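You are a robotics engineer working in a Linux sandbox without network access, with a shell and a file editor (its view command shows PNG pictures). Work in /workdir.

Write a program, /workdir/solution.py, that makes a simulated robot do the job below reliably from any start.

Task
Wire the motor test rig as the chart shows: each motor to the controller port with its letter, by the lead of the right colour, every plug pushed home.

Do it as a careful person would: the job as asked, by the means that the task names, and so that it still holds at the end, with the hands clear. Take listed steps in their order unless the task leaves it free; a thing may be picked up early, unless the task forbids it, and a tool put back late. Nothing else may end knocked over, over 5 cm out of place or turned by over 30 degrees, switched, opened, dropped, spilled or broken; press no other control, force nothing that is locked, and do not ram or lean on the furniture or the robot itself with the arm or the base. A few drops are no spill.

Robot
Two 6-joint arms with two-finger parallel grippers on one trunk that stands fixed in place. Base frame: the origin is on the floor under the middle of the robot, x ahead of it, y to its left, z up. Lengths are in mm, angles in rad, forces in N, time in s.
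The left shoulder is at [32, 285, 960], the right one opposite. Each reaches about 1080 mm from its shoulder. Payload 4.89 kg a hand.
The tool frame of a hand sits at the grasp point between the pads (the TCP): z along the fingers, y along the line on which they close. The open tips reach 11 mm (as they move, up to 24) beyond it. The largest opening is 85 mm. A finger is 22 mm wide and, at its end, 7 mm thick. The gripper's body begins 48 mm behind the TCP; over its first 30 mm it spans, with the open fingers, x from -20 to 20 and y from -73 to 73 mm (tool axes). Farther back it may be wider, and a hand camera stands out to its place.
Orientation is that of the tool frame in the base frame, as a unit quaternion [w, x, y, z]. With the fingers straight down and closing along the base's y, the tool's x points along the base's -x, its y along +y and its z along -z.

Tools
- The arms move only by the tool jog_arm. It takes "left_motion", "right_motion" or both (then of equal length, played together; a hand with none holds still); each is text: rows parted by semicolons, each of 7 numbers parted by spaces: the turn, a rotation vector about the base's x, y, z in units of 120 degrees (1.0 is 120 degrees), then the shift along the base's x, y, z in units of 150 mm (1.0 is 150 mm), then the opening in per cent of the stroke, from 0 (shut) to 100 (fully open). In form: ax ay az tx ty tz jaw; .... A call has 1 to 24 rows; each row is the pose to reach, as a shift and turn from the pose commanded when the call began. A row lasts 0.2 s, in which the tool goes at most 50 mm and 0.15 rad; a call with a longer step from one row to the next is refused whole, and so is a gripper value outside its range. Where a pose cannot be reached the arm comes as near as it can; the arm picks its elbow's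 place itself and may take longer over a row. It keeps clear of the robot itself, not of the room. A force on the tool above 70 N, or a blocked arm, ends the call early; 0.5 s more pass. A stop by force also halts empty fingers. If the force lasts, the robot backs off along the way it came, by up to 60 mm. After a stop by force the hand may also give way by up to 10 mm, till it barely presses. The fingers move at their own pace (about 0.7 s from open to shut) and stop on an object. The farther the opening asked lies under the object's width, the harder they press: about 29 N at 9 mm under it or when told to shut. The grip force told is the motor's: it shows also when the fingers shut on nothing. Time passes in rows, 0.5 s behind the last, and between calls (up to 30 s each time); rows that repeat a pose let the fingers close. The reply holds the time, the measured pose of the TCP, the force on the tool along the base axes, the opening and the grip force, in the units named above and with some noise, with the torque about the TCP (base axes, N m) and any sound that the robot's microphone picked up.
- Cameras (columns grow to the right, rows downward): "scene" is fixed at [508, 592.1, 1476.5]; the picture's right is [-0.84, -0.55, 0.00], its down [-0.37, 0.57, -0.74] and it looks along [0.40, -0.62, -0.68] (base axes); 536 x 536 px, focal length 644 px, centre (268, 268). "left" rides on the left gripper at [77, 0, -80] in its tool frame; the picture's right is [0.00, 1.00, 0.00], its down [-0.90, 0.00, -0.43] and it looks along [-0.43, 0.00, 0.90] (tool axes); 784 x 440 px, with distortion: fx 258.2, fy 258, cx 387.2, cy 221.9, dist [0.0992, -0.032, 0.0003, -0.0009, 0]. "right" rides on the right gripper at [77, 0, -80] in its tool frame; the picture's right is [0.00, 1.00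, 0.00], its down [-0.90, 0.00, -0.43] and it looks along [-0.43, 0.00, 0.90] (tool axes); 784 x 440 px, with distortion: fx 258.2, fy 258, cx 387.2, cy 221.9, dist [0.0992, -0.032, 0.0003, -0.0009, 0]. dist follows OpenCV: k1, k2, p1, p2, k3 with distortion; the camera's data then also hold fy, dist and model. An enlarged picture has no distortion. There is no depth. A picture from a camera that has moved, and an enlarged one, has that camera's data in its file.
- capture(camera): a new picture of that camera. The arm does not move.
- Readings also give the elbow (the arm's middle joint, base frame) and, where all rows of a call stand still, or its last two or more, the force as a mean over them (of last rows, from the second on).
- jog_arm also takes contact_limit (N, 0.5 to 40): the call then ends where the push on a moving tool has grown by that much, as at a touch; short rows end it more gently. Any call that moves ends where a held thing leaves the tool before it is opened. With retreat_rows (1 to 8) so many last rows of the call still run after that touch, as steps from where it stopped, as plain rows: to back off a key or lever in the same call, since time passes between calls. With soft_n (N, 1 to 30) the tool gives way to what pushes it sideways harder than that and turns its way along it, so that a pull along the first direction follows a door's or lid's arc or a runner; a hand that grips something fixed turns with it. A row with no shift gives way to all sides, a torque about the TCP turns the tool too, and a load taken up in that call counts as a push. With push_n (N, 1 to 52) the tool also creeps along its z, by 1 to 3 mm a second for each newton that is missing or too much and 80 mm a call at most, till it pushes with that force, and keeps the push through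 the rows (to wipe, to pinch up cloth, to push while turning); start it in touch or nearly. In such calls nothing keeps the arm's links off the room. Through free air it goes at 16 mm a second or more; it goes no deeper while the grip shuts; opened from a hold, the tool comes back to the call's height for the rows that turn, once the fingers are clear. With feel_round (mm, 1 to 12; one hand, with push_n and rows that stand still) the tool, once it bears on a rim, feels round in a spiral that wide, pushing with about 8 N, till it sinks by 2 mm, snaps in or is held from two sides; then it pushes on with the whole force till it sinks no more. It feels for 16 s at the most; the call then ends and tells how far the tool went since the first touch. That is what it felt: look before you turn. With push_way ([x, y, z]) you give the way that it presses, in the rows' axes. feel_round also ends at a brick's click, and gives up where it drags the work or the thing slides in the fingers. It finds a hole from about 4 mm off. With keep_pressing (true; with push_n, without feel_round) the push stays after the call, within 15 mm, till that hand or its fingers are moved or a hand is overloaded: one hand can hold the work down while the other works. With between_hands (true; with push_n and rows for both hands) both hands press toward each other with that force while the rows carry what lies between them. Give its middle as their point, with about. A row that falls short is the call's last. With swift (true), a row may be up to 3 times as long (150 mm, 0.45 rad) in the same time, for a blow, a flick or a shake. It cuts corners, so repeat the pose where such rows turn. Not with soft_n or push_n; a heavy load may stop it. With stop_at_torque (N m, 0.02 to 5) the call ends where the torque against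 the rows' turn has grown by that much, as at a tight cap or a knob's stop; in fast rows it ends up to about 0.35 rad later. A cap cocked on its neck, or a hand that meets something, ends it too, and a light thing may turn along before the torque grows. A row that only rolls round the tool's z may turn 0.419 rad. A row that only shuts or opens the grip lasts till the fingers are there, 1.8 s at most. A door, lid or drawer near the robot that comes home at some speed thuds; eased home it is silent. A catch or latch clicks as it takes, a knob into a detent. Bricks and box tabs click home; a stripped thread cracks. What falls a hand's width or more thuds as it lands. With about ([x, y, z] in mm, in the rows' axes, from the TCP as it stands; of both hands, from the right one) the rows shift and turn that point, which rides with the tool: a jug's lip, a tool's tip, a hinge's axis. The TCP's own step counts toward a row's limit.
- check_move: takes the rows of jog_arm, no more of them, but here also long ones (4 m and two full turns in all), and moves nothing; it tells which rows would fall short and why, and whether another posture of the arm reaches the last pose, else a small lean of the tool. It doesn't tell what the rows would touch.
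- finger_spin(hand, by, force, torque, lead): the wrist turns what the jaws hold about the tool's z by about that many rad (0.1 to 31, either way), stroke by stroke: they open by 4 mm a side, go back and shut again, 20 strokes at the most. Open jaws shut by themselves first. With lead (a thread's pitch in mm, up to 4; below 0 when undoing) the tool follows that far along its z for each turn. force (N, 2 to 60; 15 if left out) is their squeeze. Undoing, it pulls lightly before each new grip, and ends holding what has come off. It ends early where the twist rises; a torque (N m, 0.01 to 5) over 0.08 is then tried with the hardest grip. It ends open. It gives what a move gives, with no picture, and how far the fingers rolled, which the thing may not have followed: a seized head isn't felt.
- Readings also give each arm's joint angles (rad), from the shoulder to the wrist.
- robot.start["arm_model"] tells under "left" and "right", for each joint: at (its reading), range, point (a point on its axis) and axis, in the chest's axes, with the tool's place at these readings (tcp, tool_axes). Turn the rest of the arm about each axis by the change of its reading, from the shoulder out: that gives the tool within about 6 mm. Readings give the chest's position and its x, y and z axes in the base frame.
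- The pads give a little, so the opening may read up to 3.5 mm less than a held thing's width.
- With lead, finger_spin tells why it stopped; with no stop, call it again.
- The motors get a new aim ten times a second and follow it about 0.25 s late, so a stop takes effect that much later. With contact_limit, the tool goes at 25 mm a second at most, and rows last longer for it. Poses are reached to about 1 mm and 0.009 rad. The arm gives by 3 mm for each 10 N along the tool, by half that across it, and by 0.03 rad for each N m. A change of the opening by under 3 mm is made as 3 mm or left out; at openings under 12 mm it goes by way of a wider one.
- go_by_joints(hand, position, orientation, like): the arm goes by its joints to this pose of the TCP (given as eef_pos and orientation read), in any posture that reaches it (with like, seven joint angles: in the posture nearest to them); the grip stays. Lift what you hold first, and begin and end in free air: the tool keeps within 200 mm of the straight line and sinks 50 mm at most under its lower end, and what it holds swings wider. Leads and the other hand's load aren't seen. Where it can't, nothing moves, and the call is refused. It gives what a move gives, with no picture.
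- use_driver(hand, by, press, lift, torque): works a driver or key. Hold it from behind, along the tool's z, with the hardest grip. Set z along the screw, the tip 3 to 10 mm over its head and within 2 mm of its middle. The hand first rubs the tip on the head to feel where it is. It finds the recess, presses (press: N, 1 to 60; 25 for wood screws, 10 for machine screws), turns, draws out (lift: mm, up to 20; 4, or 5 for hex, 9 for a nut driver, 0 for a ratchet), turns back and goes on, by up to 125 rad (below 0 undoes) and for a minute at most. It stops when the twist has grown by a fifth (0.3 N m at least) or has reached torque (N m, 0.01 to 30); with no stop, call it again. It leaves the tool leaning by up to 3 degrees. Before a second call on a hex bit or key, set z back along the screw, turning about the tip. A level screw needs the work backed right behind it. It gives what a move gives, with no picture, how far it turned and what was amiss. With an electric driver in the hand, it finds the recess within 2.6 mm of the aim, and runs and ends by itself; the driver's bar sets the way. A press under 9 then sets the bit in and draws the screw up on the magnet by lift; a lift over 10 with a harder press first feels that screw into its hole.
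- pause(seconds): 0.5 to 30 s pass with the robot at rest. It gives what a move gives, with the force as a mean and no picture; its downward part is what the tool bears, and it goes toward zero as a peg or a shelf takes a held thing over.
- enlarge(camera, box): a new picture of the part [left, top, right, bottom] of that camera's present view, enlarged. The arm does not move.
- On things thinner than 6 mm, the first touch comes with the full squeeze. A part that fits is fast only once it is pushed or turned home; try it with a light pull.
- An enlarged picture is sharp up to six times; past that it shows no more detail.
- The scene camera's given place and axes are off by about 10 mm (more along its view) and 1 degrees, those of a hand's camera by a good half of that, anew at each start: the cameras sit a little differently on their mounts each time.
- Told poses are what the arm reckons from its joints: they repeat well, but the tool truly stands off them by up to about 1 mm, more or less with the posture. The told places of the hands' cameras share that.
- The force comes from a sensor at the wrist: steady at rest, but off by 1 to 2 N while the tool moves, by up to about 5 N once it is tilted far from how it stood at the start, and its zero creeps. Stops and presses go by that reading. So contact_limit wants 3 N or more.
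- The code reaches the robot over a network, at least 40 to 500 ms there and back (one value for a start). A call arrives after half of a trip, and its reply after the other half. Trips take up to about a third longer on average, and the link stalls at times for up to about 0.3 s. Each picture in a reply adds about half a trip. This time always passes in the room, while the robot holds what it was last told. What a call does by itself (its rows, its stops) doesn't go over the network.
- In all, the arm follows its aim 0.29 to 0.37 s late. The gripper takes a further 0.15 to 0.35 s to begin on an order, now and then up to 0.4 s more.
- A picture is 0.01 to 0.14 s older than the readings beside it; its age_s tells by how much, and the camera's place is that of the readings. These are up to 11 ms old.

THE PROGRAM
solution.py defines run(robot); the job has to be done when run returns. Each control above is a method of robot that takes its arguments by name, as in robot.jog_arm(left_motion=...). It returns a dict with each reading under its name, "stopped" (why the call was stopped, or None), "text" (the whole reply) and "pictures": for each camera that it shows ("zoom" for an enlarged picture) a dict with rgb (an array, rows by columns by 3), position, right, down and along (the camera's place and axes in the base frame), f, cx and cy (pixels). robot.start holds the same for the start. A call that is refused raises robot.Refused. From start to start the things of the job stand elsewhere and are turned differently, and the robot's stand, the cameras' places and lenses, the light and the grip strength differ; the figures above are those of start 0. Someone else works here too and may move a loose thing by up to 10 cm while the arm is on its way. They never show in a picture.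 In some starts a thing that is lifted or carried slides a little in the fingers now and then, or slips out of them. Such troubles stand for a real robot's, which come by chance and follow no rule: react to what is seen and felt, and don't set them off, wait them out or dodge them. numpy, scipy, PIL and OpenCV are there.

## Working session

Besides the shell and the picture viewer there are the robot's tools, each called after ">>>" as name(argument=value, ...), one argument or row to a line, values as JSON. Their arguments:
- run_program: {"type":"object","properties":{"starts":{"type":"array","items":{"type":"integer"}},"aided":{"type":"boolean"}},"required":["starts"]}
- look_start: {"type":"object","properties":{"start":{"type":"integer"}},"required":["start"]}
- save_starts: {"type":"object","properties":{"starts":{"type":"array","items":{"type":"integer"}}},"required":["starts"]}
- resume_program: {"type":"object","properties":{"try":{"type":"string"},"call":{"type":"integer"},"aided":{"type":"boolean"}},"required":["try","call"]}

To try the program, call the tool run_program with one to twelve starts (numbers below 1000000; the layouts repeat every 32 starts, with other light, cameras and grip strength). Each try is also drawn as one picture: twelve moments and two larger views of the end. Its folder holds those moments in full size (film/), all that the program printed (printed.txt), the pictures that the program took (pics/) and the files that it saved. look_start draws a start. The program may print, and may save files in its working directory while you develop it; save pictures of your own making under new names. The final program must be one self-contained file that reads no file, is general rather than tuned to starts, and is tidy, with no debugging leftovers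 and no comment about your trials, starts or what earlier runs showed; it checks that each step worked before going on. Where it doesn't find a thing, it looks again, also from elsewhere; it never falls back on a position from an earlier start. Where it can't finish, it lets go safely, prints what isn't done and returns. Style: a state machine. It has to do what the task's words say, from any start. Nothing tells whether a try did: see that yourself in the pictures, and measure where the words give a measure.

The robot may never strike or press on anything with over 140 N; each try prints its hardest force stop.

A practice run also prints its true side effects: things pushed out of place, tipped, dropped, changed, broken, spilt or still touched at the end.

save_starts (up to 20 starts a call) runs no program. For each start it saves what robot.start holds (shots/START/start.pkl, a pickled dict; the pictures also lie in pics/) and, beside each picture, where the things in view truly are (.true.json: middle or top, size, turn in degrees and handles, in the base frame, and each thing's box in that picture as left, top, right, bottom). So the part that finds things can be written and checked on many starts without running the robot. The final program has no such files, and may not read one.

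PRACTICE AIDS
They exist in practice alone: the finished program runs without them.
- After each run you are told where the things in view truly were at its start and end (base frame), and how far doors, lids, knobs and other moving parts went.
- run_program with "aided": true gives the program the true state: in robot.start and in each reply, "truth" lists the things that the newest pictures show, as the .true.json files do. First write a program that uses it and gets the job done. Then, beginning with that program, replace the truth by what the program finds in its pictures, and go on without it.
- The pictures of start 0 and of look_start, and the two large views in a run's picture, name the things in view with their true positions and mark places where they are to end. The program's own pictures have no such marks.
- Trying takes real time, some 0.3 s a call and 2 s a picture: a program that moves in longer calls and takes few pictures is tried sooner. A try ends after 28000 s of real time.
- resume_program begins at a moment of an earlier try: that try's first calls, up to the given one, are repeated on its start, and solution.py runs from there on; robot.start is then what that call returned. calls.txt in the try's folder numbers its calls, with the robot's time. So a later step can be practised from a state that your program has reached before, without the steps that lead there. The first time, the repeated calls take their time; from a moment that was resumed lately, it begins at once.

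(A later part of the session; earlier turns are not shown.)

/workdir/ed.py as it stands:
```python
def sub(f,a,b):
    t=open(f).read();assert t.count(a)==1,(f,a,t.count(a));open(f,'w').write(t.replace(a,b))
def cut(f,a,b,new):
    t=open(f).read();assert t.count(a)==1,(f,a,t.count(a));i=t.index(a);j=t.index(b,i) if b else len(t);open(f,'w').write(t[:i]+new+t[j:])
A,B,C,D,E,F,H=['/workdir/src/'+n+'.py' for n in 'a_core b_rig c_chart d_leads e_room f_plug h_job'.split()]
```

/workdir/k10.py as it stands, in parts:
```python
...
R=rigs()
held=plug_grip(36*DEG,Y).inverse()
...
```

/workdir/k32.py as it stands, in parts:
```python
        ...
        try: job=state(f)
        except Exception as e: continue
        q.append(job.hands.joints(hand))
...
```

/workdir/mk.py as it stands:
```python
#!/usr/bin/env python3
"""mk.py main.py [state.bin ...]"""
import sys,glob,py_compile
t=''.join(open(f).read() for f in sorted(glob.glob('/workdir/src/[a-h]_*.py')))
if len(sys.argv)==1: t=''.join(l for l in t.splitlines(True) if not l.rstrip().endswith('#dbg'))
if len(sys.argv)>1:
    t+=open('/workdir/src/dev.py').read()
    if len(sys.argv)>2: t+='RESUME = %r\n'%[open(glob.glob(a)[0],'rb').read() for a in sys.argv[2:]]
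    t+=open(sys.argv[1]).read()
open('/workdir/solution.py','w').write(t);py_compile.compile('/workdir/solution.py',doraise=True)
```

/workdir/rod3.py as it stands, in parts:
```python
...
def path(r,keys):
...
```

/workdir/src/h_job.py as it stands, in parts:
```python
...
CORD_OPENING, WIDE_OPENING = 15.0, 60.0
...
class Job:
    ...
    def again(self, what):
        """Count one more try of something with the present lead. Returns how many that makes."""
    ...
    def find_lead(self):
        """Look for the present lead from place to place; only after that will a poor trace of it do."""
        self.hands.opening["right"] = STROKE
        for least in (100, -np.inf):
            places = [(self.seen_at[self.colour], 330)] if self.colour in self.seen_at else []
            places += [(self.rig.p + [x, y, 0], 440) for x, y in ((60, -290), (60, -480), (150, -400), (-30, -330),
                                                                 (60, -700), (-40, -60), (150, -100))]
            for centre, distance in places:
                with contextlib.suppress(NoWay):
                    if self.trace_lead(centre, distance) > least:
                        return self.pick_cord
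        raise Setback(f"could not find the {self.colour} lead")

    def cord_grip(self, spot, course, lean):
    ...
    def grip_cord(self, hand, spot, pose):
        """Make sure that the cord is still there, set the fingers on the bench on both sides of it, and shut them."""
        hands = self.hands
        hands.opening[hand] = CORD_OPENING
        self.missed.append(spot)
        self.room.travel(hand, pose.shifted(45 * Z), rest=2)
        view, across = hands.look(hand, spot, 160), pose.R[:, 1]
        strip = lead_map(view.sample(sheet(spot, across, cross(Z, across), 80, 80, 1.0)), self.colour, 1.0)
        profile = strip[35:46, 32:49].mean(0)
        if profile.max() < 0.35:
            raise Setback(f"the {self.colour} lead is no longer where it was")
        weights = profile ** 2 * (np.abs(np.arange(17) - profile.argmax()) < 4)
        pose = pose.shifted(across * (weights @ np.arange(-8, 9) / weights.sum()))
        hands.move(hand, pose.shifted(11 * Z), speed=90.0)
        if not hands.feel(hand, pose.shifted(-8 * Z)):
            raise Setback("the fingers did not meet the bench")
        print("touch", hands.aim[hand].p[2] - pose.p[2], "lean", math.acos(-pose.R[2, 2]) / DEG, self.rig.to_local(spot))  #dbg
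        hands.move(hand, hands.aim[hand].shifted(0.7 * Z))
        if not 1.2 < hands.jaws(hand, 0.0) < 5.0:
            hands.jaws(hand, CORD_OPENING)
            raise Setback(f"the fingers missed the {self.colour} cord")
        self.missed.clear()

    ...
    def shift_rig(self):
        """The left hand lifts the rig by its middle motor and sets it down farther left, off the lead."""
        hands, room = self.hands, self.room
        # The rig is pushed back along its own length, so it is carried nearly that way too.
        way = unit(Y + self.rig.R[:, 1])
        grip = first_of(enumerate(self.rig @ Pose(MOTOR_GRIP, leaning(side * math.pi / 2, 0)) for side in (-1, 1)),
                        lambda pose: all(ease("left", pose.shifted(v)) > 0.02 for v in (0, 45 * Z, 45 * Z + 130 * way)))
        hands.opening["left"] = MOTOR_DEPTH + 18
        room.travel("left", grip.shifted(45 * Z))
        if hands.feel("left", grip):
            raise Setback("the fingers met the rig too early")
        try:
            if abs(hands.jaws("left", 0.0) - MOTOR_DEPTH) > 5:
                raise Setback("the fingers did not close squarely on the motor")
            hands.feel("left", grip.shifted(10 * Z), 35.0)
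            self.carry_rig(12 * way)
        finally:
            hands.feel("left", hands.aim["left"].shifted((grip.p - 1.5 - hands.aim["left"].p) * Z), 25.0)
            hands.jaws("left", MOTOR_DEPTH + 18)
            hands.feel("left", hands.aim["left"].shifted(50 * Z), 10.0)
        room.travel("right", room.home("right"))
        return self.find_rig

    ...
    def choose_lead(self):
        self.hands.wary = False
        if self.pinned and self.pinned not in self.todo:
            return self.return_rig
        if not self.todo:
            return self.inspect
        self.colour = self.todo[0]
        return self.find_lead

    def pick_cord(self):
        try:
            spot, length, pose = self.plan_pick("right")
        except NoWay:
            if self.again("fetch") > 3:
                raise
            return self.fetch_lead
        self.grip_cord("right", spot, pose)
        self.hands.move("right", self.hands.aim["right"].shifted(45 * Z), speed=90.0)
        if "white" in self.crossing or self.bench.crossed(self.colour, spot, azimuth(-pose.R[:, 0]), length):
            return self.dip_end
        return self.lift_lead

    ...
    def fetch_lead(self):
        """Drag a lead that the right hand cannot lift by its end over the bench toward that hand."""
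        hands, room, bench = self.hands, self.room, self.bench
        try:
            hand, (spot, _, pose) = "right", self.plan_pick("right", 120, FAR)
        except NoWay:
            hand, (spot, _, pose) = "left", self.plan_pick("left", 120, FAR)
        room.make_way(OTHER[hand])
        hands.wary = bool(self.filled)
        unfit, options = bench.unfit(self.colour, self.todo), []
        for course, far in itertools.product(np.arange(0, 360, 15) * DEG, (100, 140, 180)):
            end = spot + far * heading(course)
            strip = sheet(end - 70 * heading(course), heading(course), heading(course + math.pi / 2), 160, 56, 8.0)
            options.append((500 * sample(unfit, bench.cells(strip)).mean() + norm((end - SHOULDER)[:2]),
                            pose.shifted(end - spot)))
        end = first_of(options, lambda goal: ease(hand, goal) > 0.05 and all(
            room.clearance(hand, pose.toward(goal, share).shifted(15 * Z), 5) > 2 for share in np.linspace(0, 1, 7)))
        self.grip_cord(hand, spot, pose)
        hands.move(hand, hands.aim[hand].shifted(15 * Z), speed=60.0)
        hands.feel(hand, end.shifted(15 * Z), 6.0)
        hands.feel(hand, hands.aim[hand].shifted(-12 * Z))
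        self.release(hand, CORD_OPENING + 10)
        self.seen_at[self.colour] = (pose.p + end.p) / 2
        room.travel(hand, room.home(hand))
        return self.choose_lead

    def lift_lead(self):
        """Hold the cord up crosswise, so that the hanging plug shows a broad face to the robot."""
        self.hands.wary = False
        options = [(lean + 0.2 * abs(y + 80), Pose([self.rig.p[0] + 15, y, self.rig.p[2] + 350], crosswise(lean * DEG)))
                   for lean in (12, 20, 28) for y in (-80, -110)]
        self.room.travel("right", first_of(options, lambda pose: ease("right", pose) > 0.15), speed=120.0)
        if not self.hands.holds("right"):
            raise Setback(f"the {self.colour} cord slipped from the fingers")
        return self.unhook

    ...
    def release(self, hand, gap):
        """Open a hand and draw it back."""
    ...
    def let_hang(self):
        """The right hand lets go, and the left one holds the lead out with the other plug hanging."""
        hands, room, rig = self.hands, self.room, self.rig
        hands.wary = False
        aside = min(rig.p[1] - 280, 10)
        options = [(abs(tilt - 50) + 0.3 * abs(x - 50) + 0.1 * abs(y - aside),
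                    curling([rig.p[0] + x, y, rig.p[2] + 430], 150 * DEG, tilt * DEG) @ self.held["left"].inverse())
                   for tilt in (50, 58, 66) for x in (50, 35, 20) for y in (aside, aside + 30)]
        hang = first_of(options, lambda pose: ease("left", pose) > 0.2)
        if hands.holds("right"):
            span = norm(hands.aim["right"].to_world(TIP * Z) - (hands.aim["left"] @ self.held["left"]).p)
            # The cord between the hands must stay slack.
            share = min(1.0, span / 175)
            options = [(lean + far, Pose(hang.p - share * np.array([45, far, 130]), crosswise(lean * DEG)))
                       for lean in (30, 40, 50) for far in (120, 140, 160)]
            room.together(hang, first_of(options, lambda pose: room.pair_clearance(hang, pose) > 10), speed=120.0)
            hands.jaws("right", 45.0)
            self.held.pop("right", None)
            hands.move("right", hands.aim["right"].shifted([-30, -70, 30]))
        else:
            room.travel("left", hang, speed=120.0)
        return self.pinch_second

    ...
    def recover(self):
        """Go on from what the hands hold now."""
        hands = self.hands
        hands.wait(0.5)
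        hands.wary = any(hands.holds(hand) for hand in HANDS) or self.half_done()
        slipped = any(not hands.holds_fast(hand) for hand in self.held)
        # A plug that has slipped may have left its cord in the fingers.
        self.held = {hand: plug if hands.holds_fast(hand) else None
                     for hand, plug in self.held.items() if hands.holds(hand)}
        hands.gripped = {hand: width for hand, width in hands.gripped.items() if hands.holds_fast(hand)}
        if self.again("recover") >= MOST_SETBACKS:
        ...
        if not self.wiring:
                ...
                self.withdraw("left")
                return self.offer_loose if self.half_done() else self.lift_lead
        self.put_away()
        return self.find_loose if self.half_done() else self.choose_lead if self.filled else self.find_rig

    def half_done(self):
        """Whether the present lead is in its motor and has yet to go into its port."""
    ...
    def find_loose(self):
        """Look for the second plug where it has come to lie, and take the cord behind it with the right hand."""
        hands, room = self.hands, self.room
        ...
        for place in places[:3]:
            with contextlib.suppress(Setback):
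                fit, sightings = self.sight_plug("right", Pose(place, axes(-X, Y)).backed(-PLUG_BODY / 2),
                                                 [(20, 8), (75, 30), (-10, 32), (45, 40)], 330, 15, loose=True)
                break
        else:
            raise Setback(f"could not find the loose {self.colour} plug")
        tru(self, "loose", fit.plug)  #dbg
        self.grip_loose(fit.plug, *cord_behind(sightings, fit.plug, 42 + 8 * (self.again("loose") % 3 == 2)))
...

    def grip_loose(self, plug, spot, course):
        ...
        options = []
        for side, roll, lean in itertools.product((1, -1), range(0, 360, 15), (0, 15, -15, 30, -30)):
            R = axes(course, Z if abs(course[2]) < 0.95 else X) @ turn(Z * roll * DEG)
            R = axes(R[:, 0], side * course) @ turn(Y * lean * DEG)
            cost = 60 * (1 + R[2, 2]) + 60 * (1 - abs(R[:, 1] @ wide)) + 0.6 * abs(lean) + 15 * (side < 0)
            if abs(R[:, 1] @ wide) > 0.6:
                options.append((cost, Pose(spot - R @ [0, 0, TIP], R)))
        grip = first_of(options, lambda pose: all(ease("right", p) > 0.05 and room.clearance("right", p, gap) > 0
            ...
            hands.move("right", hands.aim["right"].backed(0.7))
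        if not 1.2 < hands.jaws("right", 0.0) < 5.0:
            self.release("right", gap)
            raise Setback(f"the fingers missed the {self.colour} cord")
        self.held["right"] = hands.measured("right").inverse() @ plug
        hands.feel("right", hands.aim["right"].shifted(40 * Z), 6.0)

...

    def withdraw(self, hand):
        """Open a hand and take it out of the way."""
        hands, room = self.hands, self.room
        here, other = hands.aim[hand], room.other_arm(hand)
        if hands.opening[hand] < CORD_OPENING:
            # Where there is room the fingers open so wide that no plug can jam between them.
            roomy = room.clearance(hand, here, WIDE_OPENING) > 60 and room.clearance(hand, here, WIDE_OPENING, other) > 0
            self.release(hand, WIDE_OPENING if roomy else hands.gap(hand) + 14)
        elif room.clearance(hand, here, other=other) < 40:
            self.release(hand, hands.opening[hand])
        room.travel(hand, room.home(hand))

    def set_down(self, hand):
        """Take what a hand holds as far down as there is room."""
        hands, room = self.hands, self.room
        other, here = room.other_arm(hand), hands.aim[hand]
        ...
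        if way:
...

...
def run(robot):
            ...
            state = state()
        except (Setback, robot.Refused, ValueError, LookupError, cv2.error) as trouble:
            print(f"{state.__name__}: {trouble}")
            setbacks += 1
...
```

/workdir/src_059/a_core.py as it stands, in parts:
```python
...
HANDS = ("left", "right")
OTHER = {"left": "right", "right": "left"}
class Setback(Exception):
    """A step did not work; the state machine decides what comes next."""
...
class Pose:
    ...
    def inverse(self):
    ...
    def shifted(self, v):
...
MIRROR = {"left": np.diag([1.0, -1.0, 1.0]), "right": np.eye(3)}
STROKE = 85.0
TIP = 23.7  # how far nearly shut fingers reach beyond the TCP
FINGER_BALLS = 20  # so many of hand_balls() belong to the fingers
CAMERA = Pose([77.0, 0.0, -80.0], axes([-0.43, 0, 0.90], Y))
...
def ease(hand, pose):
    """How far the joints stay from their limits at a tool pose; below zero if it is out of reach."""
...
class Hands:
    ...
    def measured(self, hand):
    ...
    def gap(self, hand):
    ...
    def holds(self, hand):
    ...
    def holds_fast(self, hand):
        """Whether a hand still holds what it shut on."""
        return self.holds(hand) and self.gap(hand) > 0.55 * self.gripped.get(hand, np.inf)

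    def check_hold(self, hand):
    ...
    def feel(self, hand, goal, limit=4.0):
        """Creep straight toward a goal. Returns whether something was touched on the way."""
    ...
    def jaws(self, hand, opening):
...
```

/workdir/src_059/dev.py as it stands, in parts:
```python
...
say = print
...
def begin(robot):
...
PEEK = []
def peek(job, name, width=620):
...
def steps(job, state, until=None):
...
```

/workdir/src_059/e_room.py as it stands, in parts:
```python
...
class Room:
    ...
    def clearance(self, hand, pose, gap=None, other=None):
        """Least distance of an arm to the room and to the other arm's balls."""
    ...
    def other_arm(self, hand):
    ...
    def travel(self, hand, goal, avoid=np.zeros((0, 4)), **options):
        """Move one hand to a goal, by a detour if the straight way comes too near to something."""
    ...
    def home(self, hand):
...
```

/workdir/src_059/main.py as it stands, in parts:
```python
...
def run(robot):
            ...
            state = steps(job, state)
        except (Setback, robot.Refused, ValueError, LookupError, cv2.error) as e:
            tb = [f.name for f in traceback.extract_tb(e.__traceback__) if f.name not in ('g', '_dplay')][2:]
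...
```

View /workdir/v/a.jpg

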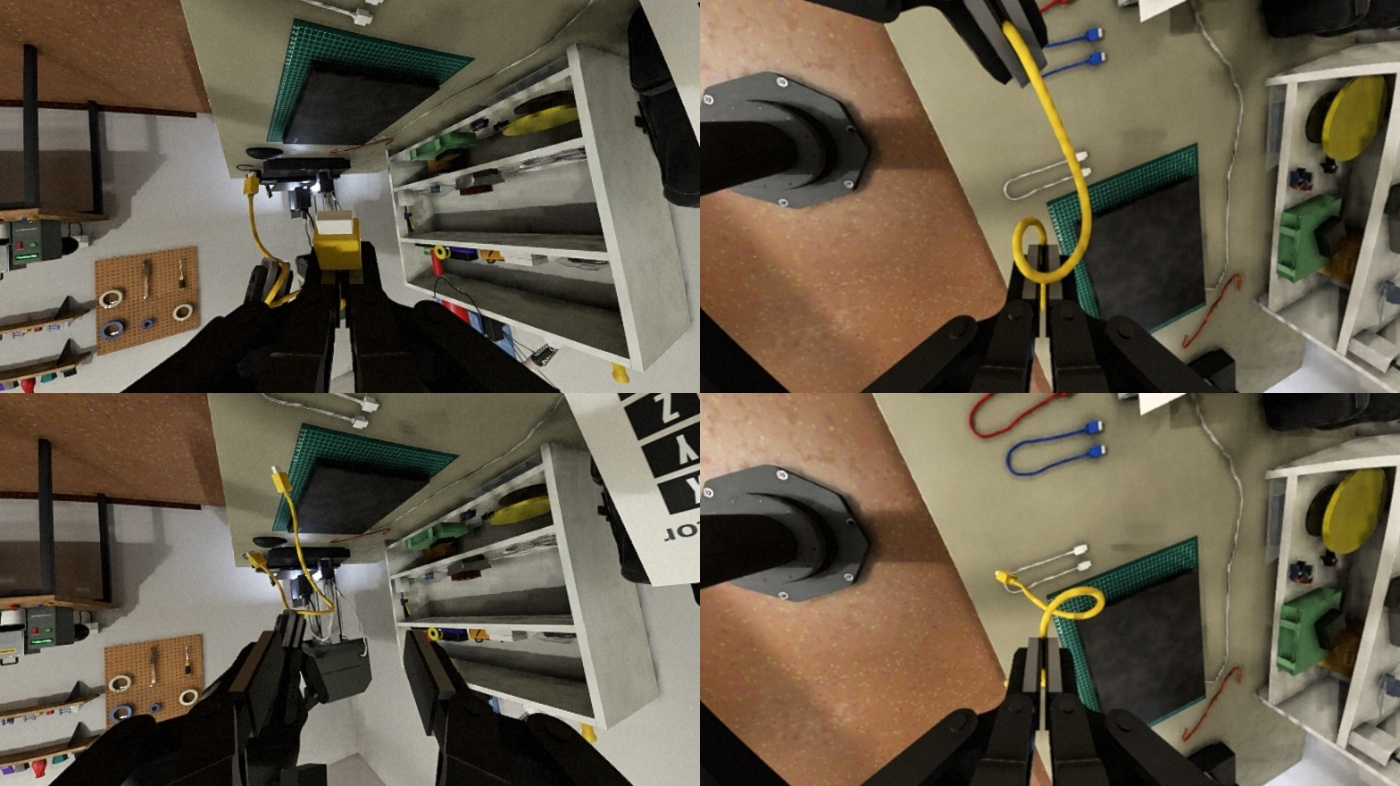

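```bash
cd /workdir && cat > /tmp/e5.py <<'E'
import sys; sys.path.insert(0,'/workdir')
from ed import *
sub(H,'''        hands.wary = any(hands.holds(hand) for hand in HANDS) or self.half_done()
''','''        hands.wary = self.half_done()
''')
sub(H,'''robot."""
        self.hands.wary = False
''','''robot."""
''')
sub(H,'''        hands.wary = False
        aside = min(''','''        aside = min(''')
cut(H,'''    def withdraw(self, hand):''','''    def set_down''','''    def withdraw(self, hand):
        """Open a hand and take it out of the way; warily, if it may catch a lead that is fast elsewhere."""
        hands, room = self.hands, self.room
        hands.wary = self.half_done() or hands.holds(OTHER[hand])
        here, other = hands.aim[hand], room.other_arm(hand)
        if hands.opening[hand] < CORD_OPENING:
            # Where there is room the fingers open so wide that no plug can jam between them.
            spare = min(room.clearance(hand, here, WIDE_OPENING) - 60, room.clearance(hand, here, WIDE_OPENING, other))
            self.release(hand, WIDE_OPENING if spare > 0 else hands.gap(hand) + 14)
        elif room.clearance(hand, here, other=other) < 40:
            self.release(hand, hands.opening[hand])
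        room.travel(hand, room.home(hand))
        hands.wary = self.half_done()

''')
sub(A,'''        """Whether a hand still holds what it shut on."""
        return self.holds(hand) and self.gap(hand) > 0.55 * self.gripped.get(hand, np.inf)
''','''        """Whether a hand still holds what it shut on. A cord reads thinner as it rolls toward the pads' edge."""
        width = self.gripped.get(hand, np.inf)
        return self.holds(hand) and (width < THICKEST_CORD or self.gap(hand) > 0.55 * width)
''')
sub(A,'''STROKE = 85.0
''','''STROKE = 85.0
THINNEST_CORD, THICKEST_CORD = 1.2, 5.0  # as the opening reads with a cord in the fingers
''')
sub(H,'if not 1.2 < hands.jaws(hand, 0.0) < 5.0:','if not THINNEST_CORD < hands.jaws(hand, 0.0) < THICKEST_CORD:')
sub(H,'if not 1.2 < hands.jaws("right", 0.0) < 5.0:','if not THINNEST_CORD < hands.jaws("right", 0.0) < THICKEST_CORD:')
sub(H,'''            hands.feel("left", hands.aim["left"].shifted((grip.p - 1.5 - hands.aim["left"].p) * Z), 25.0)
''','''            with contextlib.suppress(Setback):
                hands.feel("left", hands.aim["left"].shifted((grip.p - 1.5 - hands.aim["left"].p) * Z), 25.0)
''')
sub(H,'''        except (Setback, robot.Refused, ValueError, LookupError, cv2.error) as trouble:
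''','''        except Exception as trouble:  # whatever went wrong, the hands must not be left holding things
''')
sub(A,'''A cord reads thinner as it rolls toward the pads' edge.''','''A cord's width reads too unsteadily to go by.''')
sub('/workdir/src/main.py','except (Setback, robot.Refused, ValueError, LookupError, cv2.error) as e','except Exception as e')
E
python3 /tmp/e5.py; awk 'length>120 && !/#dbg$/ {print FILENAME":"FNR": "$0}' src/[a-h]_*.py; ./mk.py src/main.py && echo built
```

```text
built
```

```bash
cd /workdir && cat > /tmp/e6.py <<'E'
import sys; sys.path.insert(0,'/workdir')
from ed import *
sub(H,'''                        return self.pick_cord
        raise Setback(f"could not find the {self.colour} lead")
''','''                        return self.pick_cord
        return self.find_loose
''')
sub(H,'''            if self.again("fetch") > 3:
                raise
            return self.fetch_lead
''','''            return self.fetch_lead if self.again("fetch") <= 3 else self.find_loose
''')
sub(H,'''"""Look for the second plug where it has come to lie, and take the cord behind it with the right hand."""''',
 '''"""Look for a plug that has come to lie on or about the rig; the right hand takes the cord behind it."""''')
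sub(H,'''            raise Setback(f"could not find the loose {self.colour} plug")
''','''            raise Setback(f"could not find a loose {self.colour} plug")
''')
sub(H,'''        return self.offer_loose

    def grip_loose''','''        return self.offer_loose if self.half_done() else self.lift_lead

    def grip_loose''')
sub(H,'''        for side, roll, lean in itertools.product((1, -1), range(0, 360, 15), (0, 15, -15, 30, -30)):
''','''        # To be lifted, a lead has to leave the fingers with its long end on the camera's side.
        sides = (1, -1) if self.half_done() else (-1,)
        for side, roll, lean in itertools.product(sides, range(0, 360, 15), (0, 15, -15, 30, -30)):
''')
sub(H,'''            if abs(R[:, 1] @ wide) > 0.6:
''','''            if abs(R[:, 1] @ wide) > 0.6 or not self.half_done():
''')
sub(H,'''        self.held["right"] = hands.measured("right").inverse() @ plug
''','''        if self.half_done():
            self.held["right"] = hands.measured("right").inverse() @ plug
''')
E
python3 /tmp/e6.py; cat > src/t61.py <<'E'

def run(robot):
    import traceback
    job, state = begin(robot)
    state = job.find_loose
    PEEK.extend(['find_loose', 'lift_lead'])
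    for n in range(4):
        try:
            state = steps(job, state, 'choose_lead')
            break
        except Exception as e:
            say('SB', [f.name for f in traceback.extract_tb(e.__traceback__)][2:], repr(e)); peek(job, 'fail'); break
    say('filled', job.filled)
E
ls runs/059_start136/state_2[01]*; ./mk.py src/t61.py runs/059_start136/state_211_find_lead.bin && echo built
```

```text
runs/059_start136/state_206_clear_rig.bin
runs/059_start136/state_211_choose_lead.bin
runs/059_start136/state_211_find_lead.bin
built
```

>>> resume_program(
  try="059_start136",
  call=211,
)

```text
start 136: the program ran to its end; ended at 558 s after 103 calls; force stops 1, the hardest at 82 N; side effects: none; picture: runs/064_start136/film.png
truly, at the start (base frame, mm): red lead middle [787.0, 115.0, 752.0]; red plug middle [875.0, 143.0, 755.0], turned 39.0 degrees; red plug middle [879.0, 110.0, 755.0], turned 11.0 degrees; green lead middle [752.0, -4.0, 752.0]; green plug middle [838.0, 32.0, 755.0], turned 5.0 degrees; green plug middle [845.0, -2.0, 755.0], turned 18.0 degrees; blue lead middle [850.0, -64.0, 752.0]; blue plug middle [942.0, -77.0, 755.0], turned -18.0 degrees; blue plug middle [931.0, -109.0, 755.0], turned -15.0 degrees; yellow lead middle [787.0, -125.0, 752.0]; yellow plug middle [876.0, -154.0, 755.0], turned -25.0 degrees; yellow plug middle [860.0, -184.0, 755.0], turned -30.0 degrees; white lead middle [820.0, -222.0, 752.0]; white plug middle [913.0, -219.0, 755.0], turned -15.0 degrees; white plug middle [908.0, -252.0, 755.0], turned -2.0 degrees; motor test rig middle [715.0, 235.0, 784.0], turned -80.0 degrees
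truly, at the end (base frame, mm): red lead middle [788.0, 115.0, 752.0]; red plug middle [877.0, 144.0, 755.0], turned 71.0 degrees; red plug middle [880.0, 110.0, 755.0], turned 59.0 degrees; green lead middle [694.0, 251.0, 880.0]; green plug middle [762.0, 199.0, 822.0], turned 101.0 degrees; green plug middle [676.0, 336.0, 798.0], turned 100.0 degrees; blue lead middle [850.0, -64.0, 752.0]; blue plug middle [942.0, -77.0, 755.0], turned -18.0 degrees; blue plug middle [931.0, -109.0, 755.0], turned -15.0 degrees; yellow lead middle [787.0, -125.0, 752.0]; yellow plug middle [876.0, -154.0, 755.0], turned -25.0 degrees; yellow plug middle [860.0, -184.0, 755.0], turned -30.0 degrees; white lead middle [820.0, -222.0, 752.0]; white plug middle [913.0, -219.0, 755.0], turned -15.0 degrees; white plug middle [908.0, -252.0, 755.0], turned -2.0 degrees; motor test rig middle [719.0, 307.0, 783.0], turned -80.0 degrees
filled {9: 'green', 1: 'green'}
```

```bash
cd /workdir && cat > /tmp/e7.py <<'E'
import sys; sys.path.insert(0,'/workdir')
from ed import *
sub(H,'''        if self.half_done():
            self.held["right"] = hands.measured("right").inverse() @ plug
''','''        hands.wary = bool(self.filled)
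        if self.half_done():
            self.held["right"] = hands.measured("right").inverse() @ plug
''')
sub(H,'''lambda pose: ease("right", pose) > 0.15), speed=120.0)
''','''lambda pose: ease("right", pose) > 0.15), speed=120.0)
        self.hands.wary = False
''')
E
python3 /tmp/e7.py; awk 'length>120 && !/#dbg$/ {print FILENAME":"FNR": "$0}' src/[a-h]_*.py; ./mk.py src/main.py && echo built; df -h /workdir | tail -1
```

```text
built
/dev/vda        252G   16G   66G  20% /
```

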